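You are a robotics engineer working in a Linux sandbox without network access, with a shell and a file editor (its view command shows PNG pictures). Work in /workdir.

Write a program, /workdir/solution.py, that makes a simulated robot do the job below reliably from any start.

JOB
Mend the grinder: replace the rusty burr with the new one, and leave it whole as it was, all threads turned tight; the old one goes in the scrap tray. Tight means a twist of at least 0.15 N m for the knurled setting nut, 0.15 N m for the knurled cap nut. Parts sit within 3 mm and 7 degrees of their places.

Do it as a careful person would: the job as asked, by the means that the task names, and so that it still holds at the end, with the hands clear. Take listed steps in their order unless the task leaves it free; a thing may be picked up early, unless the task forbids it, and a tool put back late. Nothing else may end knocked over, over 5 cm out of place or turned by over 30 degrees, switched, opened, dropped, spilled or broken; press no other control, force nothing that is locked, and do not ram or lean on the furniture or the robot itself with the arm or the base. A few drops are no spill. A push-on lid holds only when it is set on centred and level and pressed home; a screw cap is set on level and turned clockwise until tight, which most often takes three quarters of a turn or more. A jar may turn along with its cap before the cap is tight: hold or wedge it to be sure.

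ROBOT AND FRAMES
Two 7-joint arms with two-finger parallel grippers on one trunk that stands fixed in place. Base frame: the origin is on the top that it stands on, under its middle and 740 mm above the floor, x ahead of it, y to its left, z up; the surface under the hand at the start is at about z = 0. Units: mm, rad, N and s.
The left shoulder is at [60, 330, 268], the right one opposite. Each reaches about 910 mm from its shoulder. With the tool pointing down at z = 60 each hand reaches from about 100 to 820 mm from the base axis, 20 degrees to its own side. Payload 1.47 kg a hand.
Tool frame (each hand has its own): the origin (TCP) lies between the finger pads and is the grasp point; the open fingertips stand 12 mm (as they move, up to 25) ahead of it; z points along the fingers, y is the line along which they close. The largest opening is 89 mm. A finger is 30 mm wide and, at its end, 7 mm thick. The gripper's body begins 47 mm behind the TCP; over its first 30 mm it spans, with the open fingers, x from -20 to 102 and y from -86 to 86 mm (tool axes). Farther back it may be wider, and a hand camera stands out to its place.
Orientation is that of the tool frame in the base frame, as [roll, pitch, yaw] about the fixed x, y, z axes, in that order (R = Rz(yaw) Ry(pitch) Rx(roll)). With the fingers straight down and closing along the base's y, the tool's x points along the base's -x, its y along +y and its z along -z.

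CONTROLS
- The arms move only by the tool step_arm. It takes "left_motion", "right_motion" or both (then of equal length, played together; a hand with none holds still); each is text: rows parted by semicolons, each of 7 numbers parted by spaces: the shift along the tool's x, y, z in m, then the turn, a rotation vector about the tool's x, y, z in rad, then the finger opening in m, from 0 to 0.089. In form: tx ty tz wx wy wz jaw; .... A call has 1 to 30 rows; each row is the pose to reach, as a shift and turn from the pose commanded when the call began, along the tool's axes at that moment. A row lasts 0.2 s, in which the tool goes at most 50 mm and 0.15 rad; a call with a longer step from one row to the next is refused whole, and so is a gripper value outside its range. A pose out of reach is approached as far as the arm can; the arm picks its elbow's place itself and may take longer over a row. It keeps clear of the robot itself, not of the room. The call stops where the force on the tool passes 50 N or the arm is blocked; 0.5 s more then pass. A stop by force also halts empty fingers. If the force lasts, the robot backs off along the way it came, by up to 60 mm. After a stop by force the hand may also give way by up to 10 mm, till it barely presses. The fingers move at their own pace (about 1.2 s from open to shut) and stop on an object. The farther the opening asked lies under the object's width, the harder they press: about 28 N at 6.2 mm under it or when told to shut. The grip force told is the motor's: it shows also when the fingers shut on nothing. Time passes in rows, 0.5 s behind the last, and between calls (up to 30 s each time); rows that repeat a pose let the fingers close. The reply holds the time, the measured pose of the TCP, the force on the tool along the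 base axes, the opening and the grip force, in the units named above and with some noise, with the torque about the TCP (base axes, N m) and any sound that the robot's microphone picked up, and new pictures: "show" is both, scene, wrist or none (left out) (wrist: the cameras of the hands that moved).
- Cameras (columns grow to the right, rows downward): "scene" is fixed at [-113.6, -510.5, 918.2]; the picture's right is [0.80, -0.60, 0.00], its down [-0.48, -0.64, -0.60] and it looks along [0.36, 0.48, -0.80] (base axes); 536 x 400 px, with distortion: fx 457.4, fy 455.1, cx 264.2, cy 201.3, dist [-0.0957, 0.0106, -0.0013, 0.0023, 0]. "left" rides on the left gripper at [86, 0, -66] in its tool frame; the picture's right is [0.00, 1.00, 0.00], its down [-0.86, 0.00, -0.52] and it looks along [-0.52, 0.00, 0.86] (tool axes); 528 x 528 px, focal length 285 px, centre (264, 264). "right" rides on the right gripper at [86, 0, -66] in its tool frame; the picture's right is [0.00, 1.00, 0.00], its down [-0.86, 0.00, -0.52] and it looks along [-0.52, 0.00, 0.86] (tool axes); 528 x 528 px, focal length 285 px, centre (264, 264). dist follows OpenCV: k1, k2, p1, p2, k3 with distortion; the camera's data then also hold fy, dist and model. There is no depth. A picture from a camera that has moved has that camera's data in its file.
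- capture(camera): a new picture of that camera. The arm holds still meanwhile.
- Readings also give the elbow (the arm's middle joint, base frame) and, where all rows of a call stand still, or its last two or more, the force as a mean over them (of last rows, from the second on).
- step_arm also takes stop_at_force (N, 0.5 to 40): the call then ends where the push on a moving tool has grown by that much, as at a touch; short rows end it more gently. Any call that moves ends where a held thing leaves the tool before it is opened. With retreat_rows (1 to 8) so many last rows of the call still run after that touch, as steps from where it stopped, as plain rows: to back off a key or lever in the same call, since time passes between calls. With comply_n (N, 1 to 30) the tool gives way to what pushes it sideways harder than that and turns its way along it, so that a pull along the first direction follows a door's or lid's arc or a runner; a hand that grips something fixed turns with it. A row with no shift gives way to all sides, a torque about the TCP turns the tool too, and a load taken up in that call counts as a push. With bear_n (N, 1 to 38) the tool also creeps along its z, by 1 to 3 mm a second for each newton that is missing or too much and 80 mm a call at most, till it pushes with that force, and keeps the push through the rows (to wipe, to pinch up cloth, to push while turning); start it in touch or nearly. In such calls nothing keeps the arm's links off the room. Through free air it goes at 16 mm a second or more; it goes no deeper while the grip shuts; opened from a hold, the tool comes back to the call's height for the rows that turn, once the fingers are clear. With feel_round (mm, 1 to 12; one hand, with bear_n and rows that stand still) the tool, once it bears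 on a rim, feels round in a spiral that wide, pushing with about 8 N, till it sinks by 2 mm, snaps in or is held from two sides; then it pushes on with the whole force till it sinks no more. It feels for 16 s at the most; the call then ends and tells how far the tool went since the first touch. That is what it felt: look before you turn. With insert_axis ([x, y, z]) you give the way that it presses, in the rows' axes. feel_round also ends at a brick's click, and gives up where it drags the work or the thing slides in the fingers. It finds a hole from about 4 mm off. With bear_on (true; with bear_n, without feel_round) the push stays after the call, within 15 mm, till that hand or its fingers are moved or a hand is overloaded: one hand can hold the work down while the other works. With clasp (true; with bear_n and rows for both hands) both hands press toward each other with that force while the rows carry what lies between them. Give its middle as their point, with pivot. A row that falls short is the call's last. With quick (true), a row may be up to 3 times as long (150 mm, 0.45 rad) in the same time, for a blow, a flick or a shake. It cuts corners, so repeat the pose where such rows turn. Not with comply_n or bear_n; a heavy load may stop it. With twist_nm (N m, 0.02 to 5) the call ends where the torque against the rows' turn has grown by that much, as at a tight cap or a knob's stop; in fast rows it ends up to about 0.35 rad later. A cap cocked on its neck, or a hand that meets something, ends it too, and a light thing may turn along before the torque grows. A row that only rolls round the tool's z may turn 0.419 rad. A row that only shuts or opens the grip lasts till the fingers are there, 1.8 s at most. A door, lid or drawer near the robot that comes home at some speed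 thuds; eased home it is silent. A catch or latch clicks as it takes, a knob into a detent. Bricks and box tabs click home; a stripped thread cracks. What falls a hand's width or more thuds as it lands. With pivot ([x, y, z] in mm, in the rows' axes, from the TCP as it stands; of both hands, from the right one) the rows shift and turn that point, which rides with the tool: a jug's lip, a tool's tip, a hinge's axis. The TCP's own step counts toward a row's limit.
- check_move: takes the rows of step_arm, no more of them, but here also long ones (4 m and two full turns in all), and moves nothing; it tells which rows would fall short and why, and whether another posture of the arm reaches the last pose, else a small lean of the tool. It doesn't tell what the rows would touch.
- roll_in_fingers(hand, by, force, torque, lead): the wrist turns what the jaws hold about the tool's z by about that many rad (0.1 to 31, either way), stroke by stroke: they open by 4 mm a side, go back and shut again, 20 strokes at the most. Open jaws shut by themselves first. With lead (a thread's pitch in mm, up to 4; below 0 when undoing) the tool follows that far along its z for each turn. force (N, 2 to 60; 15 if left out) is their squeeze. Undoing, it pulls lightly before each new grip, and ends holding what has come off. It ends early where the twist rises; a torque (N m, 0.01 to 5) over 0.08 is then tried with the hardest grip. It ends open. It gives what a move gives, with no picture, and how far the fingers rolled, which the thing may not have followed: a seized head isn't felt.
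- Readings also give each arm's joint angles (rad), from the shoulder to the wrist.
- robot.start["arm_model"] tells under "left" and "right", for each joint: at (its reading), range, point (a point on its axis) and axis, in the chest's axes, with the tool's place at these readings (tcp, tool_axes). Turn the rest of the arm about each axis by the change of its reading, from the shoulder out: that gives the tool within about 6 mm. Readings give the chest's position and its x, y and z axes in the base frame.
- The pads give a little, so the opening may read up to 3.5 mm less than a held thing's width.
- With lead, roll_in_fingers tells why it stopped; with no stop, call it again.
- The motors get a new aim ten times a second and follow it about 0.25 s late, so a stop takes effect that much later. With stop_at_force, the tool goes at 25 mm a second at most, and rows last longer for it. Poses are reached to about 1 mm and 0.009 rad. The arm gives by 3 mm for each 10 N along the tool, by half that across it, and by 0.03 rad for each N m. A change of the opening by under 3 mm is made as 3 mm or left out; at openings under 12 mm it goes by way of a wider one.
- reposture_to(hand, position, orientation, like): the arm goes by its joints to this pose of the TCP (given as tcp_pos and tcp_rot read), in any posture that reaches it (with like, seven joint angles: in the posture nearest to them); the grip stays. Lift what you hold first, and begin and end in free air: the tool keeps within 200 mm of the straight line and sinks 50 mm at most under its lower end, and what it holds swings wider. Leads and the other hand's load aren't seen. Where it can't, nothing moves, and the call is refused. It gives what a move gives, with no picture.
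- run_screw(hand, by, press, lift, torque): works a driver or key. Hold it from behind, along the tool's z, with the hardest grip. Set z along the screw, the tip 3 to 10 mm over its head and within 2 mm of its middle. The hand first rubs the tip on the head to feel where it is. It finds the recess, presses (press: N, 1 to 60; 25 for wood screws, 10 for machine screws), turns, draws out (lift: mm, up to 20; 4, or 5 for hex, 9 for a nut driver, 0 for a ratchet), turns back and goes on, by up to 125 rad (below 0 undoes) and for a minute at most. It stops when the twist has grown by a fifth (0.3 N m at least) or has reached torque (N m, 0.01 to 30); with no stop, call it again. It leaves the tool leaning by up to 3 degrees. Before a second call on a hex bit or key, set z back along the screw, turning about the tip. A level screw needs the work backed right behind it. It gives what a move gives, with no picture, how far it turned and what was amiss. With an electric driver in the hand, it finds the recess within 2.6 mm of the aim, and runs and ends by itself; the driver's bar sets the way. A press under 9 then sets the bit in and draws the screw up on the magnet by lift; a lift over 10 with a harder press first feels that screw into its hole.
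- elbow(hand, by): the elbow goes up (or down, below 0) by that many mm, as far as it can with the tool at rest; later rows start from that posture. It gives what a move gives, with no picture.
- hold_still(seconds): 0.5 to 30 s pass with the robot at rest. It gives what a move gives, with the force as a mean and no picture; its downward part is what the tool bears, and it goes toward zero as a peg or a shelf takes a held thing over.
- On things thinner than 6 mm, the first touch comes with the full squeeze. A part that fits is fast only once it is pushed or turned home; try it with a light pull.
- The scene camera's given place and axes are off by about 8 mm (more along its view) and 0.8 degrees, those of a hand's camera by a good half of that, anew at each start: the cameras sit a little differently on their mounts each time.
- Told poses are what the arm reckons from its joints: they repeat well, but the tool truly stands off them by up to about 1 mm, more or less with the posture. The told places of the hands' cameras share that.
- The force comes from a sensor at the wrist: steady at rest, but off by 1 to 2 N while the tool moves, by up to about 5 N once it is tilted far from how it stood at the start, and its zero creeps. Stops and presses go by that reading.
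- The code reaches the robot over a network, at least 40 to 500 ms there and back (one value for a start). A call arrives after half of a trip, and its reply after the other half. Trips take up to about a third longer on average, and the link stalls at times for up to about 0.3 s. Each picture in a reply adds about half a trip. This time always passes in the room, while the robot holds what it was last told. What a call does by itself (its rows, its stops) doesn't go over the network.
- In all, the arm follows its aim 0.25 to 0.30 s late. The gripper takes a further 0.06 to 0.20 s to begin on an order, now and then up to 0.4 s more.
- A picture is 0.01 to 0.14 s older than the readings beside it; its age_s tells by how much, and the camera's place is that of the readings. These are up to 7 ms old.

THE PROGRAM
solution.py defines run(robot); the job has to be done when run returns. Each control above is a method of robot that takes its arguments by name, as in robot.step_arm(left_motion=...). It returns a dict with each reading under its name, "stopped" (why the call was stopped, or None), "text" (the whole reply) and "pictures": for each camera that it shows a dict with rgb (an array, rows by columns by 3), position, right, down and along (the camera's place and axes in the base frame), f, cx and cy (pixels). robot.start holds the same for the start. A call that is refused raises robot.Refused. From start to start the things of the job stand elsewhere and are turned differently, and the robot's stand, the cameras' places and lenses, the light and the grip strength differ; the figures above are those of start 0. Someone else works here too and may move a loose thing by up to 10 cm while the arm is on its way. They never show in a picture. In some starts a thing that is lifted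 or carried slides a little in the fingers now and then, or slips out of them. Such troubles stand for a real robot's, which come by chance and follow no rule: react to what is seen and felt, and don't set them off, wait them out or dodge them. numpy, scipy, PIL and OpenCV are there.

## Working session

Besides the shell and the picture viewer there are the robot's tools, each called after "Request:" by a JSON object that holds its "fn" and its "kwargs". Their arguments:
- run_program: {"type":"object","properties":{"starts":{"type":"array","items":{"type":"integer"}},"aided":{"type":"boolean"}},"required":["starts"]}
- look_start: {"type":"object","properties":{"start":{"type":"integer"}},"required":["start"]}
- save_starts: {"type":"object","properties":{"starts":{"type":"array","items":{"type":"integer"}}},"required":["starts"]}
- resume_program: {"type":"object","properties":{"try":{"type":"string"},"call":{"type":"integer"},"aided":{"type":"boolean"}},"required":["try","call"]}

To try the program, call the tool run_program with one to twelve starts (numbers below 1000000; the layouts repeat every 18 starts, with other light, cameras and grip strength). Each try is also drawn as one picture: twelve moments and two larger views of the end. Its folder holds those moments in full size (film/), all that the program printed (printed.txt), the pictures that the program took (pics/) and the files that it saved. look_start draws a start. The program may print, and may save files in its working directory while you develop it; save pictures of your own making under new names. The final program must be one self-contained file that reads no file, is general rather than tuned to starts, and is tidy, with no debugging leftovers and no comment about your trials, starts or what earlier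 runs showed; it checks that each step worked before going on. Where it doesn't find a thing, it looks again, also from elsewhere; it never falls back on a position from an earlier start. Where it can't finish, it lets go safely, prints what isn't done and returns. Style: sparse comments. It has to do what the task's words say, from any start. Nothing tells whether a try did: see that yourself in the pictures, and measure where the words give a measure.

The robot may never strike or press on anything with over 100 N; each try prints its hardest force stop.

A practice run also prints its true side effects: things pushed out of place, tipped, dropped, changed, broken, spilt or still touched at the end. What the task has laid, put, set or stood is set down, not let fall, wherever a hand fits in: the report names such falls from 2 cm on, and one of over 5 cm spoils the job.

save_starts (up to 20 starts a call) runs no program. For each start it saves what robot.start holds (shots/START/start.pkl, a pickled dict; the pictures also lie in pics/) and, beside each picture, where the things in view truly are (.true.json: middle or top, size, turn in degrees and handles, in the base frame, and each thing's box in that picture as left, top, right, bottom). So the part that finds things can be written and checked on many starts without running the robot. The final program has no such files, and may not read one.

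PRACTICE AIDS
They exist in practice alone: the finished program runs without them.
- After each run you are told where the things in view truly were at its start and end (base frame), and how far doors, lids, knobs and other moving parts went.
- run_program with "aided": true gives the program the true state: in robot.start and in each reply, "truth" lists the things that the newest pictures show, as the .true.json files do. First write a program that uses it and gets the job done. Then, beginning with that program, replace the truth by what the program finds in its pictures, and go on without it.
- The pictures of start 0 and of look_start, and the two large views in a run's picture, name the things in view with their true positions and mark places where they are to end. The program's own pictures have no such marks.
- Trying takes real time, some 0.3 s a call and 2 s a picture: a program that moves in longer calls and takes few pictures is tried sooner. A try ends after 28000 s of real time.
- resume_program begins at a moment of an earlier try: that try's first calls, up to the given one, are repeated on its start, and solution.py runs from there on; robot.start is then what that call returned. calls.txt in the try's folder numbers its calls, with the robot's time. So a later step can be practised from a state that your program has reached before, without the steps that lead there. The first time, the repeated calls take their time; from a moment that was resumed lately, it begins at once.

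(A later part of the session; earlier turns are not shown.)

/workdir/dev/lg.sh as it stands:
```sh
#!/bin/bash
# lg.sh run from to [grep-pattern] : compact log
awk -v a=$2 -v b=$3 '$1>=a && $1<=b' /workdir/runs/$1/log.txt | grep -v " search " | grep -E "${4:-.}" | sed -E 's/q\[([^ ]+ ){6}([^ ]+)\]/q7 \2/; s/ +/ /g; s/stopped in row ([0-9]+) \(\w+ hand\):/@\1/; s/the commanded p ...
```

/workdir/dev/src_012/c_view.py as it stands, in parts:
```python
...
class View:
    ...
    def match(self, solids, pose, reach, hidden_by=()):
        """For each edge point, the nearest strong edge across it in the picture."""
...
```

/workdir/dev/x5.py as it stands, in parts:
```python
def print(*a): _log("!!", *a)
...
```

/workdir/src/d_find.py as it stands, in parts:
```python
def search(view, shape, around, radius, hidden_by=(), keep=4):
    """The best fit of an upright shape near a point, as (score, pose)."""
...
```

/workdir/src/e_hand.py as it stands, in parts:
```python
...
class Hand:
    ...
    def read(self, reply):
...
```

Request:
{"fn": "run_program", "kwargs": {"starts": [1,2,4,7,12,16], "aided": true}}

```text
start 1: the program ran to its end; ended at 1275 s after 694 calls; force stops 0; side effects: mill cap was dropped, not set down; mill nut was dropped, not set down; mill hopper was dropped, not set down; picture: runs/018_start1/film.png
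truly, at the start (base frame, mm): hand grinder middle [305.0, 129.0, 91.0], turned -125.0 degrees; new burr middle [315.0, -178.0, 23.0], turned -90.0 degrees; spacer sleeve middle [305.0, 129.0, 122.0], turned -125.0 degrees; brass hopper middle [305.0, 129.0, 114.0], turned -125.0 degrees; grinder crank middle [284.0, 98.0, 175.0], turned -125.0 degrees; knurled setting nut middle [305.0, 129.0, 152.0], turned -125.0 degrees; knurled cap nut middle [305.0, 129.0, 180.0], turned -125.0 degrees; rusty burr middle [305.0, 129.0, 97.0], turned -125.0 degrees; mill scrap top [306.0, 396.0, 4.0], turned -97.0 degrees; leaflet middle [591.0, 112.0, 133.0], turned -94.0 degrees; hand grinder drawer middle [292.0, 138.0, 28.0], slid to 0.0 (shut 0.0, open 60.0); scrap tray middle [306.0, 396.0, 15.0], turned -97.0 degrees; leaflet middle [609.0, 352.0, 753.0], turned -90.0 degrees; yellow t-shirt middle [563.0, 491.0, 32.0], its own corners (two of the hem, then the upper outer ends) [[484.0, 487.0, 1.0], [556.0, 495.0, 1.0], [612.0, 393.0, 1.0], [509.0, 568.0, 1.0]], the middle of its top edge [647.0, 469.0, 5.0], 21% lying open; spares mat middle [315.0, -178.0, 3.0], turned -90.0 degrees
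truly, at the end (base frame, mm): hand grinder middle [305.0, 129.0, 91.0], turned -125.0 degrees; new burr middle [315.0, -178.0, 23.0], turned -90.0 degrees; spacer sleeve middle [169.0, 257.0, 8.0], turned 48.0 degrees; brass hopper middle [429.0, -104.0, 42.0], turned -87.0 degrees; grinder crank middle [297.0, -25.0, 18.0], turned 155.0 degrees; knurled setting nut middle [411.0, 259.0, 6.0], turned 162.0 degrees; knurled cap nut middle [135.0, 37.0, 10.0], turned 178.0 degrees; rusty burr middle [305.0, 129.0, 97.0], turned -125.0 degrees; mill scrap top [306.0, 396.0, 4.0], turned -97.0 degrees; hand grinder drawer middle [291.0, 139.0, 28.0], slid to 0.0 (shut 0.0, open 60.0); scrap tray middle [306.0, 396.0, 15.0], turned -97.0 degrees
truly, parts that move: hand grinder drawer slides from 0 (shut) to 60 (open) mm: 0 at the start, 0 to 0 on the way, 0 at the end
['ok', 'ok', 'ok', 'FAIL hopper', 'FAIL spacer sleeve', 'FAIL rusty burr']
end t1275 calls 694

start 2: the program ran to its end; ended at 3489 s after 1538 calls; force stops 1, the hardest at 50 N; side effects: mill burr old was dropped, not set down; mill burr was dropped, not set down; mill hopper was dropped, not set down; mill cap was dropped, not set down; picture: runs/018_start2/film.png
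truly, at the start (base frame, mm): hand grinder middle [179.0, -140.0, 91.0], turned -138.0 degrees; new burr middle [265.0, -378.0, 23.0], turned -90.0 degrees; spacer sleeve middle [179.0, -140.0, 122.0], turned -138.0 degrees; brass hopper middle [179.0, -140.0, 114.0], turned -138.0 degrees; grinder crank middle [151.0, -165.0, 175.0], turned -138.0 degrees; knurled setting nut middle [179.0, -140.0, 152.0], turned -138.0 degrees; knurled cap nut middle [179.0, -140.0, 180.0], turned -138.0 degrees; rusty burr middle [179.0, -140.0, 97.0], turned -138.0 degrees; mill scrap top [248.0, 197.0, 4.0], turned -73.0 degrees; leaflet middle [545.0, -70.0, 133.0], turned -90.0 degrees; checked napkin middle [498.0, -454.0, 22.0], its own corners [[586.0, -397.0, 1.0], [525.0, -505.0, 1.0], [519.0, -530.0, 1.0], [391.0, -335.0, 1.0]], 26% lying open; hand grinder drawer middle [167.0, -127.0, 28.0], slid to -0.0 (shut 0.0, open 60.0); spares mat middle [265.0, -378.0, 3.0], turned -90.0 degrees
truly, at the end (base frame, mm): hand grinder middle [179.0, -140.0, 91.0], turned -138.0 degrees; new burr middle [179.0, -140.0, 97.0], turned 63.0 degrees; spacer sleeve middle [390.0, -20.0, 8.0], turned 156.0 degrees; brass hopper middle [201.0, 11.0, 36.0], turned -82.0 degrees; grinder crank middle [350.0, -143.0, 18.0], turned 91.0 degrees; knurled setting nut middle [129.0, 20.0, 6.0], turned 143.0 degrees; knurled cap nut middle [293.0, -23.0, 10.0], turned -41.0 degrees; rusty burr middle [257.0, 198.0, 21.0], turned 152.0 degrees; mill scrap top [256.0, 199.0, 4.0], turned -79.0 degrees; hand grinder drawer middle [167.0, -127.0, 28.0], slid to 0.0 (shut 0.0, open 60.0); spares mat middle [265.0, -378.0, 3.0], turned -90.0 degrees; leaflet middle [559.0, -72.0, 133.0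], turned -92.0 degrees; scrap tray middle [256.0, 199.0, 15.0], turned -79.0 degrees; checked napkin middle [498.0, -454.0, 22.0], its own corners [[586.0, -397.0, 1.0], [525.0, -505.0, 1.0], [519.0, -530.0, 1.0], [391.0, -335.0, 1.0]], 26% lying open
truly, parts that move: hand grinder drawer slides from 0 (shut) to 60 (open) mm: -0 at the start, -0 to -0 on the way, 0 at the end
['ok', 'ok', 'ok', 'FAIL hopper', 'ok', 'ok', 'ok']
end t3489 calls 1538

start 4: the program ran to its end; ended at 1679 s after 697 calls; force stops 0; side effects: none; picture: runs/018_start4/film.png
truly, at the start (base frame, mm): hand grinder middle [200.0, 82.0, 91.0], turned -110.0 degrees; new burr middle [265.0, -178.0, 23.0], turned -90.0 degrees; spacer sleeve middle [200.0, 82.0, 122.0], turned -110.0 degrees; brass hopper middle [200.0, 82.0, 114.0], turned -110.0 degrees; grinder crank middle [187.0, 47.0, 175.0], turned -110.0 degrees; knurled setting nut middle [200.0, 82.0, 152.0], turned -110.0 degrees; knurled cap nut middle [200.0, 82.0, 180.0], turned -110.0 degrees; mill scrap top [237.0, 390.0, 4.0], turned -77.0 degrees; leaflet middle [534.0, 105.0, 133.0], turned -86.0 degrees; yellow t-shirt middle [513.0, 491.0, 32.0], its own corners (two of the hem, then the upper outer ends) [[434.0, 487.0, 1.0], [506.0, 495.0, 1.0], [562.0, 393.0, 1.0], [459.0, 568.0, 1.0]], the middle of its top edge [597.0, 469.0, 5.0], 21% lying open; scrap tray middle [237.0, 390.0, 15.0], turned -77.0 degrees; leaflet middle [559.0, 352.0, 753.0], turned -90.0 degrees
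truly, at the end (base frame, mm): hand grinder middle [200.0, 82.0, 91.0], turned -110.0 degrees; new burr middle [265.0, -178.0, 23.0], turned -90.0 degrees; spacer sleeve middle [200.0, 82.0, 122.0], turned -110.0 degrees; brass hopper middle [200.0, 82.0, 114.0], turned -110.0 degrees; grinder crank middle [301.0, 212.0, 46.0], turned -9.0 degrees; knurled setting nut middle [200.0, 82.0, 153.0], turned -110.0 degrees; knurled cap nut middle [350.0, 20.0, 10.0], turned -137.0 degrees; rusty burr middle [200.0, 82.0, 97.0], turned -110.0 degrees; mill scrap top [238.0, 381.0, 4.0], turned -78.0 degrees; scrap tray middle [238.0, 381.0, 15.0], turned -78.0 degrees; hand grinder drawer middle [184.0, 87.0, 28.0], slid to 0.0 (shut 0.0, open 60.0); yellow t-shirt middle [513.0, 491.0, 32.0], its own corners (two of the hem, then the upper outer ends) [[434.0, 487.0, 1.0], [506.0, 495.0, 1.0], [562.0, 393.0, 1.0], [459.0, 568.0, 1.0]], the middle of its top edge [597.0, 469.0, 5.0], 21% lying open
truly, parts that move: hand grinder drawer slides from 0 (shut) to 60 (open) mm: 0 at the start, 0 to 0 on the way, 0 at the end
['ok', 'FAIL crank', 'FAIL setting nut']
end t1679 calls 697

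start 7: the program ran to its end; ended at 2080 s after 1052 calls; force stops 1, the hardest at 50 N; side effects: mill nut was dropped, not set down; mill burr was dropped, not set down; mill cap was dropped, not set down; mill hopper was dropped, not set down; picture: runs/018_start7/film.png
truly, at the start (base frame, mm): hand grinder middle [261.0, 95.0, 91.0], turned -66.0 degrees; new burr middle [265.0, -178.0, 23.0], turned -90.0 degrees; spacer sleeve middle [261.0, 95.0, 122.0], turned -66.0 degrees; brass hopper middle [261.0, 95.0, 114.0], turned -66.0 degrees; grinder crank middle [276.0, 61.0, 175.0], turned -66.0 degrees; knurled setting nut middle [261.0, 95.0, 152.0], turned -66.0 degrees; knurled cap nut middle [261.0, 95.0, 180.0], turned -66.0 degrees; rusty burr middle [261.0, 95.0, 97.0], turned -66.0 degrees; mill scrap top [260.0, 378.0, 4.0], turned -88.0 degrees; yellow t-shirt middle [513.0, 491.0, 32.0], its own corners (two of the hem, then the upper outer ends) [[434.0, 487.0, 1.0], [506.0, 495.0, 1.0], [562.0, 393.0, 1.0], [458.0, 568.0, 1.0]], the middle of its top edge [597.0, 469.0, 5.0], 21% lying open; leaflet middle [521.0, 82.0, 133.0], turned -94.0 degrees; scrap tray middle [260.0, 378.0, 15.0], turned -88.0 degrees; hand grinder drawer middle [245.0, 88.0, 28.0], slid to -0.0 (shut 0.0, open 60.0)
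truly, at the end (base frame, mm): hand grinder middle [261.0, 95.0, 91.0], turned -66.0 degrees; new burr middle [120.0, 199.0, 17.0], turned -144.0 degrees; spacer sleeve middle [129.0, 40.0, 8.0], turned -66.0 degrees; brass hopper middle [149.0, 125.0, 42.0], turned 124.0 degrees; grinder crank middle [360.0, 204.0, 18.0], turned -74.0 degrees; knurled setting nut middle [329.0, -40.0, 6.0], turned 6.0 degrees; knurled cap nut middle [150.0, -42.0, 10.0], turned -156.0 degrees; rusty burr middle [282.0, 382.0, 21.0], turned -8.0 degrees; mill scrap top [278.0, 384.0, 4.0], turned -89.0 degrees; hand grinder drawer middle [246.0, 88.0, 28.0], slid to 0.0 (shut 0.0, open 60.0); scrap tray middle [278.0, 384.0, 15.0], turned -89.0 degrees; yellow t-shirt middle [513.0, 491.0, 32.0], its own corners (two of the hem, then the upper outer ends) [[434.0, 487.0, 1.0], [506.0, 495.0, 1.0], [562.0, 393.0, 1.0], [458.0, 568.0, 1.0]], the middle of its top edge [597.0, 469.0, 5.0], 21% lying open
truly, parts that move: hand grinder drawer slides from 0 (shut) to 60 (open) mm: -0 at the start, -0 to -0 on the way, 0 at the end
ion.py", line 718, in move
    return self.follow(self.line(self.pose, goal, step=step), rest, **options)
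           ~~~~~~~~~~~^^^^^^^^^^^^^^^^^^^^^^^^^^^^^^^^^^^^^^^^^^^^^^^^^^^^^^^^
  File "solution.py", line 706, in follow
    if self.send(self.rows(poses[first:first + 20]), **options):
       ~~~~~~~~~^^^^^^^^^^^^^^^^^^^^^^^^^^^^^^^^^^^^^^^^^^^^^^^
  File "solution.py", line 700, in send
    raise OutOfReach(f"the {self.name} arm fell short")
<run_path>.OutOfReach: the right arm fell short

end t2080 calls 1052

start 12: the program ran to its end; ended at 4341 s after 2121 calls; force stops 2, the hardest at 50 N; side effects: mill scrap was pushed out of place; mill scrap was dropped, not set down; mill burr was dropped, not set down; mill hopper was dropped, not set down; mill nut was dropped, not set down; mill burr old was dropped, not set down; picture: runs/018_start12/film.png
truly, at the start (base frame, mm): hand grinder middle [204.0, 32.0, 91.0], turned -103.0 degrees; new burr middle [265.0, -278.0, 23.0], turned -90.0 degrees; spacer sleeve middle [204.0, 32.0, 122.0], turned -103.0 degrees; brass hopper middle [204.0, 32.0, 114.0], turned -103.0 degrees; grinder crank middle [195.0, -5.0, 175.0], turned -103.0 degrees; knurled setting nut middle [204.0, 32.0, 152.0], turned -103.0 degrees; knurled cap nut middle [204.0, 32.0, 180.0], turned -103.0 degrees; rusty burr middle [204.0, 32.0, 97.0], turned -103.0 degrees; mill scrap top [257.0, 296.0, 4.0], turned -95.0 degrees; leaflet middle [531.0, 9.0, 133.0], turned -86.0 degrees; hand grinder drawer middle [187.0, 35.0, 28.0], slid to 0.0 (shut 0.0, open 60.0); scrap tray middle [257.0, 296.0, 15.0], turned -95.0 degrees
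truly, at the end (base frame, mm): 
truly, parts that move: hand grinder drawer slides from 0 (shut) to 60 (open) mm: 0 at the start, 0 to 0 on the way, 0 at the end
['ok', 'ok', 'ok', 'ok', 'ok', 'FAIL rusty burr', 'FAIL new burr']
end t4341 calls 2121

start 16: the program ran to its end; ended at 1725 s after 928 calls; force stops 3, the hardest at 50 N; side effects: mill burr old was dropped, not set down; mill burr was dropped, not set down; mill hopper was dropped, not set down; mill cap was dropped, not set down; picture: runs/018_start16/film.png
truly, at the start (base frame, mm): hand grinder middle [225.0, -205.0, 91.0], turned -65.0 degrees; new burr middle [265.0, -378.0, 23.0], turned -90.0 degrees; spacer sleeve middle [225.0, -205.0, 122.0], turned -65.0 degrees; brass hopper middle [225.0, -205.0, 114.0], turned -65.0 degrees; grinder crank middle [241.0, -239.0, 175.0], turned -65.0 degrees; knurled setting nut middle [225.0, -205.0, 152.0], turned -65.0 degrees; knurled cap nut middle [225.0, -205.0, 180.0], turned -65.0 degrees; rusty burr middle [225.0, -205.0, 97.0], turned -65.0 degrees; mill scrap top [245.0, 178.0, 4.0], turned -105.0 degrees; leaflet middle [521.0, -92.0, 133.0], turned -90.0 degrees; hand grinder drawer middle [210.0, -212.0, 28.0], slid to 0.0 (shut 0.0, open 60.0); spares mat middle [265.0, -378.0, 3.0], turned -90.0 degrees; scrap tray middle [245.0, 178.0, 15.0], turned -105.0 degrees; checked napkin middle [498.0, -454.0, 22.0], its own corners [[586.0, -397.0, 1.0], [525.0, -505.0, 1.0], [519.0, -530.0, 1.0], [391.0, -335.0, 1.0]], 26% lying open
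truly, at the end (base frame, mm): 
truly, parts that move: hand grinder drawer slides from 0 (shut) to 60 (open) mm: 0 at the start, 0 to 0 on the way, 0 at the end
['ok', 'ok', 'ok', 'FAIL hopper', 'FAIL spacer sleeve', 'ok', 'ok']
end t1725 calls 928
```

```bash
cd /workdir; cat > dev/drops.py <<'P'
import sys,re,glob,collections
for d in sorted(glob.glob(f'runs/{sys.argv[1]}_start*')):
    L=open(d+'/log.txt').read().split('\n'); cur=None; out=[]
    for l in L:
        m=re.match(r'\s*(\d+)\s+([\d.]+) (.*)',l)
        if not m: continue
        c,t,s=int(m[1]),float(m[2]),m[3]
        if s.startswith('DROP'):
            cur=dict(c=c,t=t,name=s.split()[1][:5],true='',ev='',end=t); out.append(cur); continue
        if not cur: continue
        if s.startswith('== take_off') or s.startswith('== put_on'):
            if cur['name'] not in s: cur=None; continue
        cur['end']=t
        m=re.search(r'TRUE\[\[([-\d.]+), ([-\d.]+)\] y\S+ t(\d+) z\[([-\d.]+)',s)
        if m and not cur['true'] and (s.startswith('guesses') or s.startswith('inspect')): cur['true']='(%d,%d) t%s z%d'%(float(m[1]),float(m[2]),m[3],float(m[4]))
        if s.startswith('inspect'): cur['ev']+='I' if ' True ' in s else 'i'
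        if s.startswith('== locate'): cur['ev']+=' L'
        if s.startswith('== stand_up'): cur['ev']+='U'
        if s.startswith('== pick_up'): cur['ev']+='P'
        if s.startswith('!!') and 'dropped' not in s: cur['ev']+='!'+('F' if '50 N' in s else 'm' if 'met some' in s else 'c' if 'not close' in s else 'r' if 'reach' in s or 'short' in s else 's' if 'surface' in s else 'l' if 'left the' in s else 'N' if 'not found' in s else 'o')
        if s.startswith('FAIL'): cur['ev']+=' FAIL'
    print(d[9:])
    for o in out: print('  c%d %s %s %ds%s'%(o['c'],o['name'],o['true'],o['end']-o['t'],o['ev'][:90]))
P
python3 dev/drops.py 018
```

```text
start1
  c69 cap (171,-25) t0 z0 34s LIP
  c93 cap (139,53) t180 z0 36s LIP
  c133 crank (189,8) t0 z0 106s LIP!mP!mP!mP
  c181 crank (170,-47) t73 z-6 132s LIUi LIP
  c287 setti (312,288) t180 z0 40s LIP
  c314 setti (412,254) t180 z0 39s LIP
  c356 hoppe (430,-118) t73 z-18 246s LiiIU!rU!rU!rU!rU!rU!r FAIL
  c504 space (364,-92) t90 z-4 247s LIU!m LiiIUIU!s LiiIU!r L!r L!r L!r FAIL
start12
  c69 cap (354,-10) t0 z0 52s LIP
  c99 cap (381,-22) t180 z0 51s LIP
  c145 crank (127,-81) t90 z-1 259s LIU!r LIUIP
  c243 crank (361,-95) t73 z-6 124s LIUIP
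  c345 setti (145,-118) t0 z0 42s LIP
  c371 setti (143,-125) t0 z0 44s LIP
  c417 hoppe (313,126) t0 z0 79s LIP
  c441 hoppe (165,175) t180 z-7 727s LIU!F LIUi LIUi LIUi LIUi!o LIUi LIPP
  c686 space (135,-142) t90 z-4 228s LIUIUIUIUIP!rP
  c821 space (60,120) t90 z-4 168s LIU!r LIP!rP
  c948 rusty  1527s LIU!s LIUIUIUIUIUIUIUI!oUIUIUIUIUIUIUIUI!oUIUIUIUIUIUIUIUI!oUIUIUIUIUIUIUIUI!oUIUIUIUIUIU
  c1838 new  76s L!r LiIP
  c1881 new  422s LiIU!s LIU!r LIUIUIUIUIUIUIUI!o FAIL
start16
  c63 cap (109,-112) t180 z0 39s LIP
  c91 cap (84,-92) t0 z0 39s LIP
  c131 crank (248,-29) t73 z-6 200s LIUIUIP LIP
  c211 crank (284,-3) t0 z0 71s LIP
  c284 setti (233,59) t180 z0 40s LIP
  c307 setti (210,-30) t180 z0 46s LIP
  c350 hoppe  108s LIU!rU!rU!rU!rU!rU!r FAIL
  c413 space  266s LiiIU!FU!m!r!r LiiiiiiiiiiiiIU!FU!F FAIL
  c631 rusty  78s LIUIP
  c680 rusty  49s LIP
  c728 new  162s LIUIUIUIP
  c823 new  185s LIU!m LIU!m LIUIUIP
start2
  c70 cap (282,-83) t180 z0 43s LIP
  c101 cap (304,-2) t180 z0 34s LIP
  c141 crank (306,-174) t73 z-6 180s LIUIUIP
  c230 crank (299,-278) t0 z0 211s LIP!mP!l LIUIP
  c359 setti (155,37) t0 z0 157s LiiiiiIP!rP
  c504 setti (105,41) t0 z0 42s LIP
  c569 hoppe (362,295) t73 z-33 1893s LIUi LIUi LIUi LIUi!o LIUi LIUi LIUi LIU!F LIUi LIUi LiIUi LIU!l LIUi LIU!l LIUi LIUi LIU
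  c1215 space (265,-169) t90 z-4 63s LIU!l LIP
  c1264 space (315,-313) t180 z0 84s LIP!mP!s
  c1334 rusty (291,186) t0 z4 48s LIP
  c1359 rusty (263,190) t180 z4 116s LIUIUIP
  c1444 new (271,-389) t0 z6 31s LIP
  c1465 new (227,-389) t103 z-7 122s LIU!l LIUIP
start4
  c69 cap (325,24) t180 z0 43s LIP
  c94 cap (327,-92) t90 z-3 85s LIUIP
  c159 crank (161,-29) t90 z-1 123s LIUIP
  c210 crank (301,212) t74 z-5 1198s LiiiiiiIU!m Liiiiiiiiii!r L!r LiiiiIU!c Liiiiiiiiii!r FAIL
start7
  c70 cap (155,-45) t0 z0 58s LIP LIP
  c111 cap (173,-24) t180 z0 37s LIP
  c151 crank (361,181) t73 z-6 118s LIUIP
  c202 crank (387,238) t0 z0 172s LIP!l LIP
  c314 setti (281,-58) t180 z0 36s LIP
  c336 setti (328,-47) t0 z0 39s LIP
  c377 hoppe (75,209) t180 z-4 432s LIUi LIU!rU!rUi LIUi LIU!rU!rU!rU!r FAIL
  c541 space (171,70) t180 z0 40s LIP
  c566 space (180,53) t0 z0 40s LIP
  c612 rusty (299,396) t0 z4 125s LIP!mP!mP!mP!mP
  c673 rusty (312,391) t0 z4 44s LIP
  c720 new (256,-181) t0 z6 39s LIP
  c744 new (181,-248) t103 z-13 425s Liiiiiiiiiiiiiiiiiii!r LIU!r!r!r!r FAIL
```

```bash
cd /workdir; g(){ dev/lg.sh $1 $2 $3 "${4:-.}" 400 | grep -vE "^ *[0-9]+ [0-9.]+ (check |look)" | sed -E 's/^ *([0-9]+) [0-9.]+ /\1 /; s/ Tz [-0-9.]+//; s/mv ([lr]) /\1/; s/ -> /→/' | cut -c1-${5:-130}; }; declare -f g > dev/g.sh; echo cap; g 018_start1 93 108 "inspect |spot|check_hold"; echo crank; g 018_start1 133 178 "inspect |spot|best_grip|touch|!!"; echo sleeve; g 018_start12 686 770 "inspect |parking|touch|!!|stand_up"
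```

```text
cap
97 == inspect cap nut
105 inspect cap nut True [138.1 53.9 0. ] y-11.2 t0.0 mid [138.1 53.9 0. ] TRUE[[139,53] y172.0 t180 z[0,20]]
108 spot cap nut True [138.1 58.6 0. ] y0.0 t0.0 TRUE[[139,53] y172.0 t180 z[0,20]]
crank
133 !! dropped
137 == inspect crank
145 inspect crank True [176.9 43.7 0. ] y-71.2 t0.0 mid [176.9 43.7 0. ] TRUE[[189,8] y-71.0 t0 z[0,35]]
146 best_grip left crank tw -0.1 lean -0.00 crowd 703
148 spot crank True [176.6 43.6 0. ] y-71.2 t0.0 TRUE[[189,8] y-71.0 t0 z[0,35]]
150 l10 [0. -0. 45.1] 0.00→[177,43.2,44.1] q7 -0.17 F [0.2 0.8 1.6] o 33.2 @8 touch
150 !! the fingers met something on their way
154 best_grip left crank tw -0.1 lean 0.30 crowd 564
156 spot crank True [178.1 42.5 0. ] y-71.9 t0.0 TRUE[[189,8] y-72.0 t0 z[0,35]]
158 l9 [13.2 0. 43. ] 0.00→[180.1,34.7,44.3] q7 0.00 F [-0.3 0.5 -0.4] o 33.5 @8 touch
158 !! the fingers met something on their way
162 best_grip left crank tw -0.1 lean -0.30 crowd 674
164 spot crank True [177.7 43.1 0. ] y-71.9 t0.0 TRUE[[189,8] y-72.0 t0 z[0,35]]
166 l10 [-13.2 0. 43. ] -0.00→[175.1,49.7,36.1] q7 -0.67 F [0.1 -0.2 1.4] o 33.5 @10 touch
166 !! the fingers met something on their way
170 best_grip left crank tw -0.1 lean 0.30 crowd 550
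172 spot crank True [178. 42.5 0. ] y-72.0 t0.0 TRUE[[189,8] y-72.0 t0 z[0,35]]
sleeve
686 !! dropped
690 == inspect spacer sleeve
696 inspect spacer sleeve True [137.2 -150.3 9.2] y-163.3 t89.9 mid [134.7 -142.7 -0.1] TRUE[[135,-142] y17.0 t90 z[-4,21]]
696 == stand_up spacer sleeve
700 l5 [6.4 0. 23.8] 0.00→[136.6,-148,34] q7 -0.26 F [0.1 0.3 1.1] o 37.7 @5 touch
704 parking spacer sleeve [364.8 -162. 34.9] tw -1.8 crowd 0
708 l9 [4.6 0. 17.4] 0.00→[364.5,-161.9,35] q7 -1.84 F [0.6 0. 0.5] o 17.5 @7 touch
710 == inspect spacer sleeve
719 inspect spacer sleeve True [362. -162.7 8.1] y-158.9 t90.3 mid [369.6 -160. -1.5] TRUE[[370,-160] y-70.0 t90 z[-4,21]]
719 == stand_up spacer sleeve
726 parking spacer sleeve [155.9 -201. 31.4] tw 1.2 crowd 0
730 l9 [4.6 -0. 17.4] 0.00→[156.4,-201.6,29.9] q7 0.51 F [0.4 0.4 0.4] o 17.5 @8 touch
732 == inspect spacer sleeve
743 inspect spacer sleeve True [142.9 -198.6 8.9] y77.9 t90.0 mid [150.7 -200.4 -0.5] TRUE[[151,-200] y78.0 t90 z[-4,21]]
743 == stand_up spacer sleeve
751 parking spacer sleeve [364.9 -161.9 30.1] tw -1.8 crowd 0
754 l9 [4.6 0. 17.4] 0.00→[364.9,-162.5,29.5] q7 -1.90 F [0.3 0.3 0.5] o 17.5 @8 touch
756 == inspect spacer sleeve
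765 inspect spacer sleeve True [377.3 -157.8 8.3] y76.3 t90.1 mid [369.8 -160.4 -1.2] TRUE[[370,-161] y109.0 t90 z[-4,21]]
765 == stand_up spacer sleeve
```

```bash
cd /workdir; ls; ls dev src; wc -l src/*; cat dev/build.sh
```

```text
__pycache__
dev
pics
runs
shots
solution.py
src
start0
v
dev:
build.sh
d2.py
data.py
dims.json
drops.py
ed.py
g.sh
geo.py
lg.sh
lib0.py
lib1.py
lib2.py
m0.pkl
mont.py
shapes.py
src_011
src_012
t1.py
t2.py
t3.py
t4.py
t5.py
t6.py
t7.py
x1.py
x2.py
x3.py
x4.py
x5.py

src:
a_geo.py
b_parts.py
c_view.py
d_find.py
e_hand.py
f_job.py
z_debug.py
  200 src/a_geo.py
   83 src/b_parts.py
  132 src/c_view.py
  150 src/d_find.py
  250 src/e_hand.py
  707 src/f_job.py
   70 src/z_debug.py
 1592 total
#!/bin/bash
cd /workdir
python3 - "$@" <<'P'
import glob,sys
fs=sorted(glob.glob('src/[a-y]_*.py'))+([] if 'final' in sys.argv else ['src/z_debug.py'])+[a for a in sys.argv[1:] if a.endswith('.py')]
open('solution.py','w').write('\n\n\n'.join(open(f).read().strip('\n') for f in fs)+'\n')
P
python3 -m py_compile solution.py && wc -l solution.py
```

```bash
cd /workdir; cat src/a_geo.py src/b_parts.py src/c_view.py
```

```text
import math
from collections import namedtuple
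from contextlib import suppress
from dataclasses import dataclass, replace

import cv2
import numpy as np
from scipy.optimize import least_squares
from scipy.spatial.transform import Rotation

PI = math.pi
UP = np.array([0.0, 0.0, 1.0])


def wrap(angle, period=2 * PI):
    return (angle + period / 2) % period - period / 2


def turn(vector):
    return Rotation.from_rotvec(vector).as_matrix()


def rot_z(angle):
    return turn([0, 0, angle])


def rot_y(angle):
    return turn([0, angle, 0])


def at(xy, z):
    return np.array([xy[0], xy[1], z], float)


def flat_distance(a, b):
    return math.hypot(a[0] - b[0], a[1] - b[1])


class Pose(namedtuple("Pose", "p R")):
    """A frame: its origin p (mm) and its axes R."""

    def __matmul__(self, other):
        return Pose(self.p + self.R @ other.p, self.R @ other.R)

    def inverse(self):
        return Pose(-self.R.T @ self.p, self.R.T)

    def place(self, points):
        return np.asarray(points, float) @ self.R.T + self.p

    def local(self, points):
        return (np.asarray(points, float) - self.p) @ self.R

    def nudged(self, by):
        return Pose(self.p + by[:3], turn(by[3:]) @ self.R)

    @property
    def yaw(self):
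        return math.atan2(self.R[1, 0], self.R[0, 0])

    @property
    def tilt(self):
        return math.acos(np.clip(self.R[2, 2], -1, 1))


def upright(p, yaw=0.0):
    return Pose(np.array(p, float), rot_z(yaw))


def facing(heading, lean=0.0):
    """Tool axes with the fingers down and the camera toward the heading; a lean lowers the camera's side."""
    return rot_z(heading) @ rot_y(lean) @ np.diag([1.0, -1.0, -1.0])


ORIGIN = upright([0, 0, 0])


# ---------------------------------------------------------------- shapes

class Lathe:
    """A solid of revolution: a closed (radius, height) outline, outside going up."""

    def __init__(self, outline):
        self.outline = np.array(outline, float)
        mask = np.zeros((int(self.outline[:, 1].max() * 4) + 8, int(self.outline[:, 0].max() * 4) + 8), np.uint8)
        cv2.fillPoly(mask, [np.round(self.outline * 4 + [0, 3]).astype(np.int32)], 1)
        self.mask = cv2.erode(mask, np.ones((5, 5), np.uint8)) > 0

    def contains(self, q):
        row = np.clip(q[..., 2] * 4 + 3.5, 0, self.mask.shape[0] - 1).astype(int)
        col = np.minimum(np.hypot(q[..., 0], q[..., 1]) * 4 + 0.5, self.mask.shape[1] - 1).astype(int)
        return self.mask[row, col]

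    def cloud(self, spacing):
        for a, b in zip(self.outline, np.roll(self.outline, -1, 0)):
            for r, z in np.linspace(a, b, int(np.linalg.norm(b - a) / spacing) + 1, endpoint=False):
                t = np.linspace(0, 2 * PI, int(2 * PI * r / spacing) + 1, endpoint=False)
                yield np.c_[r * np.cos(t), r * np.sin(t), z + 0 * t]

    def edges(self, eye, spacing):
        reach, bearing = math.hypot(eye[0], eye[1]) + 1e-6, math.atan2(eye[1], eye[0])
        sides = np.roll(self.outline, -1, 0) - self.outline
        normals = sides[:, ::-1] * [1, -1] / np.linalg.norm(sides, axis=1)[:, None]
        for i, (r, z) in enumerate(self.outline):
            if r > 0:
                a = np.linspace(0, 2 * PI, max(16, int(2 * PI * r / spacing)), endpoint=False)
                before, after = (n[0] * (reach * np.cos(a - bearing) - r) + n[1] * (eye[2] - z) > 0
                                 for n in (normals[i - 1], normals[i]))
                a = a[(before | after) if normals[i - 1] @ normals[i] < 0.6 else (before != after)]
                yield np.c_[r * np.cos(a), r * np.sin(a), z + 0 * a], np.c_[-np.sin(a), np.cos(a), 0 * a]
            if normals[i, 0] > 0.05:
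                c = (r - normals[i, 1] * (eye[2] - z) / normals[i, 0]) / reach
                n = max(1, round(np.linalg.norm(sides[i]) / spacing))
                line = self.outline[i] + np.outer((np.arange(n) + 0.5) / n, sides[i])
                for a in (bearing + math.acos(c), bearing - math.acos(c)) if abs(c) < 1 else ():
                    spoke = np.array([[math.cos(a), math.sin(a), 0], UP])
                    yield line @ spoke, np.tile(sides[i] @ spoke / np.linalg.norm(sides[i]), (n, 1))


class Block:
    def __init__(self, low, high):
        self.low, self.high = np.array(low, float), np.array(high, float)

    def contains(self, points):
        return np.all((points > self.low + 0.5) & (points < self.high - 0.5), axis=-1)

    def cloud(self, spacing):
        axes = [np.linspace(a, b, int((b - a) / spacing) + 2) for a, b in zip(self.low, self.high)]
        grid = np.stack(np.meshgrid(*axes), -1).reshape(-1, 3)
        yield grid[((grid == self.low) | (grid == self.high)).any(axis=1)]

    def corners(self):
        return np.array([[x, y, z] for x in (self.low[0], self.high[0])
                         for y in (self.low[1], self.high[1]) for z in (self.low[2], self.high[2])])

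    def edges(self, eye, spacing):
        for k in range(3):
            n = int((self.high[k] - self.low[k]) / spacing / 1.5)
            line = np.outer((np.arange(n) + 0.5) / max(n, 1), np.eye(3)[k] * (self.high - self.low))
            for corner in self.corners():
                fronts = np.where(corner == self.low, eye < corner, eye > corner)
                if corner[k] == self.low[k] and np.delete(fronts, k).any():
                    yield corner + line, np.tile(np.eye(3)[k], (n, 1))


class Placed:
    def __init__(self, solid, pose):
        self.solid, self.pose = solid, pose

    def contains(self, points):
        return self.solid.contains(self.pose.local(points))

    def cloud(self, spacing):
        return map(self.pose.place, self.solid.cloud(spacing))

    def edges(self, eye, spacing):
        for points, tangents in self.solid.edges(self.pose.local(eye), spacing):
            yield self.pose.place(points), tangents @ self.pose.R.T


def cloud(solids, spacing=4.0):
    """Points on the surfaces of the solids."""
    return np.vstack([points for solid in solids for points in solid.cloud(spacing)])


def visible_edges(solids, eye, spacing=2.0, hidden_by=()):
    """Points and tangents of the edges and outlines that an eye sees, in the solids' frame."""
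    found = [e for solid in solids for e in solid.edges(eye, spacing)]
    points, tangents = (np.vstack(x) for x in zip(*found))
    rays = eye - points
    rays /= np.linalg.norm(rays, axis=1)[:, None]
    steps = np.r_[0, np.arange(1, 16, 1.0), np.arange(16, 130, 2.0)]
    probes = points[:, None] + rays[:, None] * steps[:, None]
    clear = ~np.any([s.contains(probes).any(axis=1) for s in (*solids, *hidden_by)], axis=0)
    return points[clear], tangents[clear]


def square(half, z0, z1):
    return Block([-half, -half, z0], [half, half, z1])


def tube(inner, outer, z0, z1):
    return Lathe([(inner, z0), (outer, z0), (outer, z1), (inner, z1)])


def fingertip(opening):
    """How far the fingertips stand ahead of the TCP."""
    return math.sqrt(55 ** 2 - (opening / 2 - 8.9) ** 2) - 29.5


def finger_blocks(opening):
    """The fingers and their links in the tool frame, padded outward."""
    tip, gap = fingertip(opening), opening / 2
    blocks = []
    for inner, outer, half, z0, z1 in ((gap - 0.3, gap + 8.5, 16, tip - 20, tip + 1),
                                       (gap - 0.3, gap + 13, 16, tip - 45, tip - 12),
                                       (gap - 0.3, gap + 25, 19, tip - 62, tip - 36),
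                                       (min(gap, 12), gap + 48, 19, -50, tip - 52)):
        blocks += [Block([-half, inner, z0], [half, outer, z1]), Block([-half, -outer, z0], [half, -inner, z1])]
    return blocks
# ---------------------------------------------------------------- the grinder and its parts

@dataclass(eq=False)
class Shape:
    core: list                  # solids round the z axis
    extras: tuple = ()
    period: float = 0.0         # the turn after which it looks the same; 0 if it is round
    rests: tuple = ()           # the turns by which it can lie fallen over
    waist: tuple = (0, 0, 0)    # where it is taken then
    girth: float = 45.0         # and with which opening

    @property
    def solids(self):
        return [*self.core, *self.extras]


BOX = Shape([tube(21.7, 28.6, 80, 93.5),
             Lathe([(0, 80), (5.1, 80), (5.1, 155.7), (4.2, 156.5), (4.2, 179.6), (2.9, 181), (0, 181)])],
            (square(59.7, 0, 9), square(55.7, 72, 80)), PI / 2)
BOX_WALLS = [square(51, 0, 80)]
BOX_TOP, SHAFT_TOP, CLEAR_HEIGHT = 80.0, 181.0, 206.0
TRAY_FLOOR, MAT_TOP = 4.0, 6.0
TRAY = [Block([-65, -55, 0], [65, 55, TRAY_FLOOR])] + [Block(low, high) for s in (-63, 63) for low, high in (
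    ([s - 2, -55, 0], [s + 2, 55, 26]), ([-65, s * 53 / 63 - 2, 0], [65, s * 53 / 63 + 2, 26]))]
MAT = [square(55, 0, MAT_TOP)]

SIDE, OVER = (0, PI / 2, 0), (0, PI, 0)
BURR = Shape([Lathe([(5.5, 0), (18.1, 0), (10.9, 20), (10.8, 34), (6.5, 34), (5.5, 32.5)])],
             rests=((0, 1.8, 0), OVER), waist=(0, 0, 35.5), girth=52)
SLEEVE = Shape([tube(6.4, 9.5, 0, 16)], rests=(SIDE,), waist=(0, 0, 8), girth=38)
HOPPER = Shape([Lathe([(30, 0), (34, 0), (34, 13.5), (50, 50), (46.6, 50), (30, 13.5)]), tube(6.4, 11.8, 50, 67)],
               (Block([-48.7, -5, 50], [48.7, 5, 54.6]),), PI, ((0, 1.26, 0), (0, 2.75, 0), OVER), (0, 0, 2), 89)
SETTING_NUT = Shape([tube(5.8, 16, 0, 11)], rests=(SIDE,), waist=(0, 0, 5.5), girth=50)
KNOB = Lathe([(0, 4), (5.5, 4), (12.3, 23.5), (10.7, 31.6), (6.6, 35), (0, 35)])
CRANK = Shape([tube(4.8, 11, 0, 12)], (Block([10, -6, 0.5], [77, 6, 4.2]), Placed(KNOB, upright([72, 0, 0]))),
              2 * PI, ((1.28, 0, 0), (-1.28, 0, 0)), (72, 0, 25))
CAP_NUT = Shape([Lathe([(4.8, 0), (13.1, 0), (13.1, 13), (11.5, 16), (8, 18.7), (3.5, 19.7), (0, 20), (0, 13), (4.8, 13)])],
                rests=(SIDE, OVER), waist=(0, 0, 7))


@dataclass(eq=False)
class Part:
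    name: str
    shape: Shape
    seat: float             # height of its foot in the whole grinder
    radius: float
    width: float            # between the fingers
    tip: float              # height of the fingertips over its foot
    lean: float = 0.0       # of the tool, so that the shaft passes the palm
    pitch: float = 0.0
    yaw: float = 0.0        # as it stands on the grinder
    home_yaw: float = None  # as it stood there at first
    pose: Pose = None       # where it was last seen loose
    lost: bool = False
    tight: bool = False

    def __post_init__(self):
        self.solids = self.shape.solids
        self.points = cloud(self.solids)
        self.middle = cloud(self.shape.core)[:, 2].max() / 2 * UP
        self.thread = 6 * self.pitch

    @property
    def seated(self):
        return upright(self.seat * UP, self.yaw)


def grinder_parts():
    return [Part("rusty burr", BURR, 80, 18, 21.5, 22, lean=0.44),
            Part("spacer sleeve", SLEEVE, 114, 9.5, 19, 2.5),
            Part("hopper", HOPPER, 80, 50, 24, 52),
            Part("setting nut", SETTING_NUT, 147, 16, 32, 1.8, pitch=1.5),
            Part("crank", CRANK, 158, 11, 22, 2.0),
            Part("cap nut", CAP_NUT, 170, 13, 26, 2.0, pitch=1.25)]


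def stack(parts):
    """The round solids of the grinder with these parts on it."""
    return BOX.core + [Placed(solid, part.seated) for part in parts for solid in part.shape.core]


def assembly(parts):
    return BOX.solids + [Placed(solid, part.seated) for part in parts for solid in part.solids]
# ---------------------------------------------------------------- pictures

class View:
    """A hand camera's picture, with the poses of the camera and the tool."""

    def __init__(self, picture, tool, mount, opening):
        self.rgb = np.asarray(picture["rgb"], np.float32)
        self.f, self.centre = picture["f"], np.array([picture["cx"], picture["cy"]]) - 0.5
        self.tool, self.opening = tool, opening
        tone = np.sqrt(self.rgb / max(np.percentile(self.rgb[:300].mean(axis=2), 70), 20.0) + 0.01)
        self.tone = cv2.GaussianBlur(tone, (0, 0), 0.8)
        self.fields = {}
        self.frame = np.zeros(self.rgb.shape[:2], np.uint8)
        self.frame[3:470, 3:-3] = 1
        self.set_mount(mount)

    def set_mount(self, mount):
        self.camera = self.tool @ mount
        self.open = self.frame.copy()
        for block in finger_blocks(self.opening):
            hull = cv2.convexHull(np.round(self.project(self.tool.place(block.corners()))).astype(np.int32))
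            cv2.fillConvexPoly(self.open, hull, 0)

    def project(self, points, camera=None):
        q = (camera or self.camera).local(points)
        return q[..., :2] / np.maximum(q[..., 2:], 1.0) * self.f + self.centre

    def on_level(self, pixels, z):
        pixels = np.asarray(pixels, float)
        rays = np.concatenate([(pixels - self.centre) / self.f, np.ones_like(pixels[..., :1])], -1) @ self.camera.R.T
        return self.camera.p + rays * (z - self.camera.p[2]) / np.minimum(rays[..., 2:], -1e-3)

    def sample(self, image, pixels):
        h, w = image.shape[:2]
        return image[np.clip(pixels[..., 1] + 0.5, 0, h - 1).astype(int), np.clip(pixels[..., 0] + 0.5, 0, w - 1).astype(int)]

    def shows(self, points):
        return self.sample(self.open, self.project(points)) > 0

    def coloured(self, colour):
        """A mask of the red, blue or wood coloured pixels."""
        r, g, b = np.log(cv2.blur(self.rgb, (3, 3)) + 4).transpose(2, 0, 1)
        warm, yellow = r - g, g - b
        if colour == "red":
            return ((warm > 0.75) & (yellow < 0.5 * warm)).astype(np.uint8)
        if colour == "blue":
            return (b - r > 0.5).astype(np.uint8)
        rough = (abs(warm - 0.22) < 0.14) & (abs(yellow - 0.3) < 0.2) & (self.open > 0)
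        warm, yellow, g = (x - np.median(x[rough]) for x in (warm, yellow, g))
        other = (abs(warm - 0.03) > 0.11) | (abs(yellow - 0.06) > 0.2) | (g < -0.9) | (warm + yellow < -0.17)
        return 1 - cv2.morphologyEx(other.astype(np.uint8), cv2.MORPH_CLOSE, np.ones((5, 5), np.uint8))

    def field(self, blur):
        """Edge direction at each pixel as a doubled angle; near unit length on a clear edge."""
        if blur not in self.fields:
            smooth = cv2.GaussianBlur(self.tone, (0, 0), blur)
            gx, gy = (cv2.Sobel(smooth, cv2.CV_32F, *d) / 8 for d in ((1, 0), (0, 1)))
            xx, yy, xy = (gx * gx).sum(2), (gy * gy).sum(2), (gx * gy).sum(2)
            floor = (0.035 / math.hypot(blur, 1.2)) ** 2
            self.fields[blur] = ((xx - yy + 2j * xy) / (xx + yy + floor)).astype(np.complex64)
        return self.fields[blur]

    def edges(self, solids, pose, spacing=2.0, hidden_by=()):
        """The visible edge points in the solids' frame, their pixels and their normals in the picture."""
        points, tangents = visible_edges(solids, pose.local(self.camera.p), spacing, hidden_by)
        pixels = self.project(pose.place(points))
        along = self.project(pose.place(points + 0.2 * tangents)) - pixels
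        normals = along[:, ::-1] * [1, -1] / (np.linalg.norm(along, axis=1)[:, None] + 1e-9)
        return points, pixels, normals

    def agreement(self, pixels, normals, blur=0.5):
        """How well the picture's edges run as the given ones do, from about 0 to 1."""
        wanted = (normals[:, 0] - 1j * normals[:, 1]) ** 2
        seen = self.sample(self.open, pixels)
        total = ((self.sample(self.field(blur), pixels) * wanted).real * seen).sum(-1)
        return total / np.maximum(seen.sum(-1), 0.6 * len(normals) + 1e-9)

    def score(self, solids, pose, hidden_by=()):
        return float(self.agreement(*self.edges(solids, pose, 1.5, hidden_by)[1:]))

    def scan(self, solids, pose, shifts, blur=0.5, spacing=2.5, hidden_by=()):
        """The score of the solids at each of many shifts from a pose."""
        points, _, normals = self.edges(solids, pose, spacing, hidden_by)
        placed = pose.place(points)
        return np.concatenate([self.agreement(self.project(placed + part[:, None]), normals, blur)
                               for part in np.array_split(shifts, 1 + len(shifts) // 1500)])

    def match(self, solids, pose, reach, hidden_by=()):
        """For each edge point, the nearest strong edge across it in the picture."""
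        points, pixels, normals = self.edges(solids, pose, 1.5, hidden_by)
        steps = np.arange(-reach - 1.5, reach + 1.6, 0.5)
        line = (pixels[:, None] + normals[:, None] * steps[:, None]).astype(np.float32)
        if not len(line):
            return points, pixels, normals, np.zeros(0)
        tones = cv2.remap(self.tone, line[..., 0], line[..., 1], cv2.INTER_CUBIC) ** 2
        slope = np.linalg.norm(tones[:, 2:] - tones[:, :-2], axis=2)
        a, b, c = slope[:, :-2], slope[:, 1:-1], slope[:, 2:]
        steps = steps[2:-2]
        merit = np.where((b >= a) & (b > c), np.sqrt(b) * np.exp(-0.5 * (steps / reach) ** 2), 0)
        rows, best = np.arange(len(b)), merit.argmax(axis=1)
        a, b, c = a[rows, best], b[rows, best], c[rows, best]
        offset = steps[best] + 0.25 * (a - c) / np.minimum(a - 2 * b + c, -1e-9)
        good = (merit[rows, best] > 0) & self.sample(self.open, line).all(axis=1)
        pixels = pixels + normals * np.clip(offset, -reach, reach)[:, None]
        return points[good], pixels[good], normals[good], (b / np.hypot(b, 0.04))[good] ** 2


def misfit(view, matches, pose, camera=None, tolerance=0.6):
    points, pixels, normals, weights = matches
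    r = ((view.project(pose.place(points), camera) - pixels) * normals).sum(axis=1)
    return weights * np.sign(r) * np.sqrt(np.log1p((r / tolerance) ** 2)) * tolerance / 0.6


def refine(views, solids, pose, freedom, frame=ORIGIN, hidden_by=()):
    """Fit a pose to the pictures; freedom tells how far it may shift and turn along the frame's axes."""
    start, freedom, x = frame.inverse() @ pose, np.array(freedom, float), np.zeros(6)
    for reach in (3.0, 2.0, 1.5):
        matches = [v.match(solids, pose, reach, hidden_by) for v in views]

        def residuals(x):
            trial = frame @ start.nudged(x * freedom)
            return np.concatenate([x] + [misfit(v, m, trial) for v, m in zip(views, matches)])

        x = least_squares(residuals, x, method="lm", max_nfev=80).x
        pose = frame @ start.nudged(x * freedom)
    return pose


def disc_of_shifts(radius, step):
    g = np.arange(-int(radius / step), int(radius / step) + 1) * float(step)
    shifts = np.array([[x, y, 0] for x in g for y in g])
    return shifts[np.linalg.norm(shifts, axis=1) <= radius]
```

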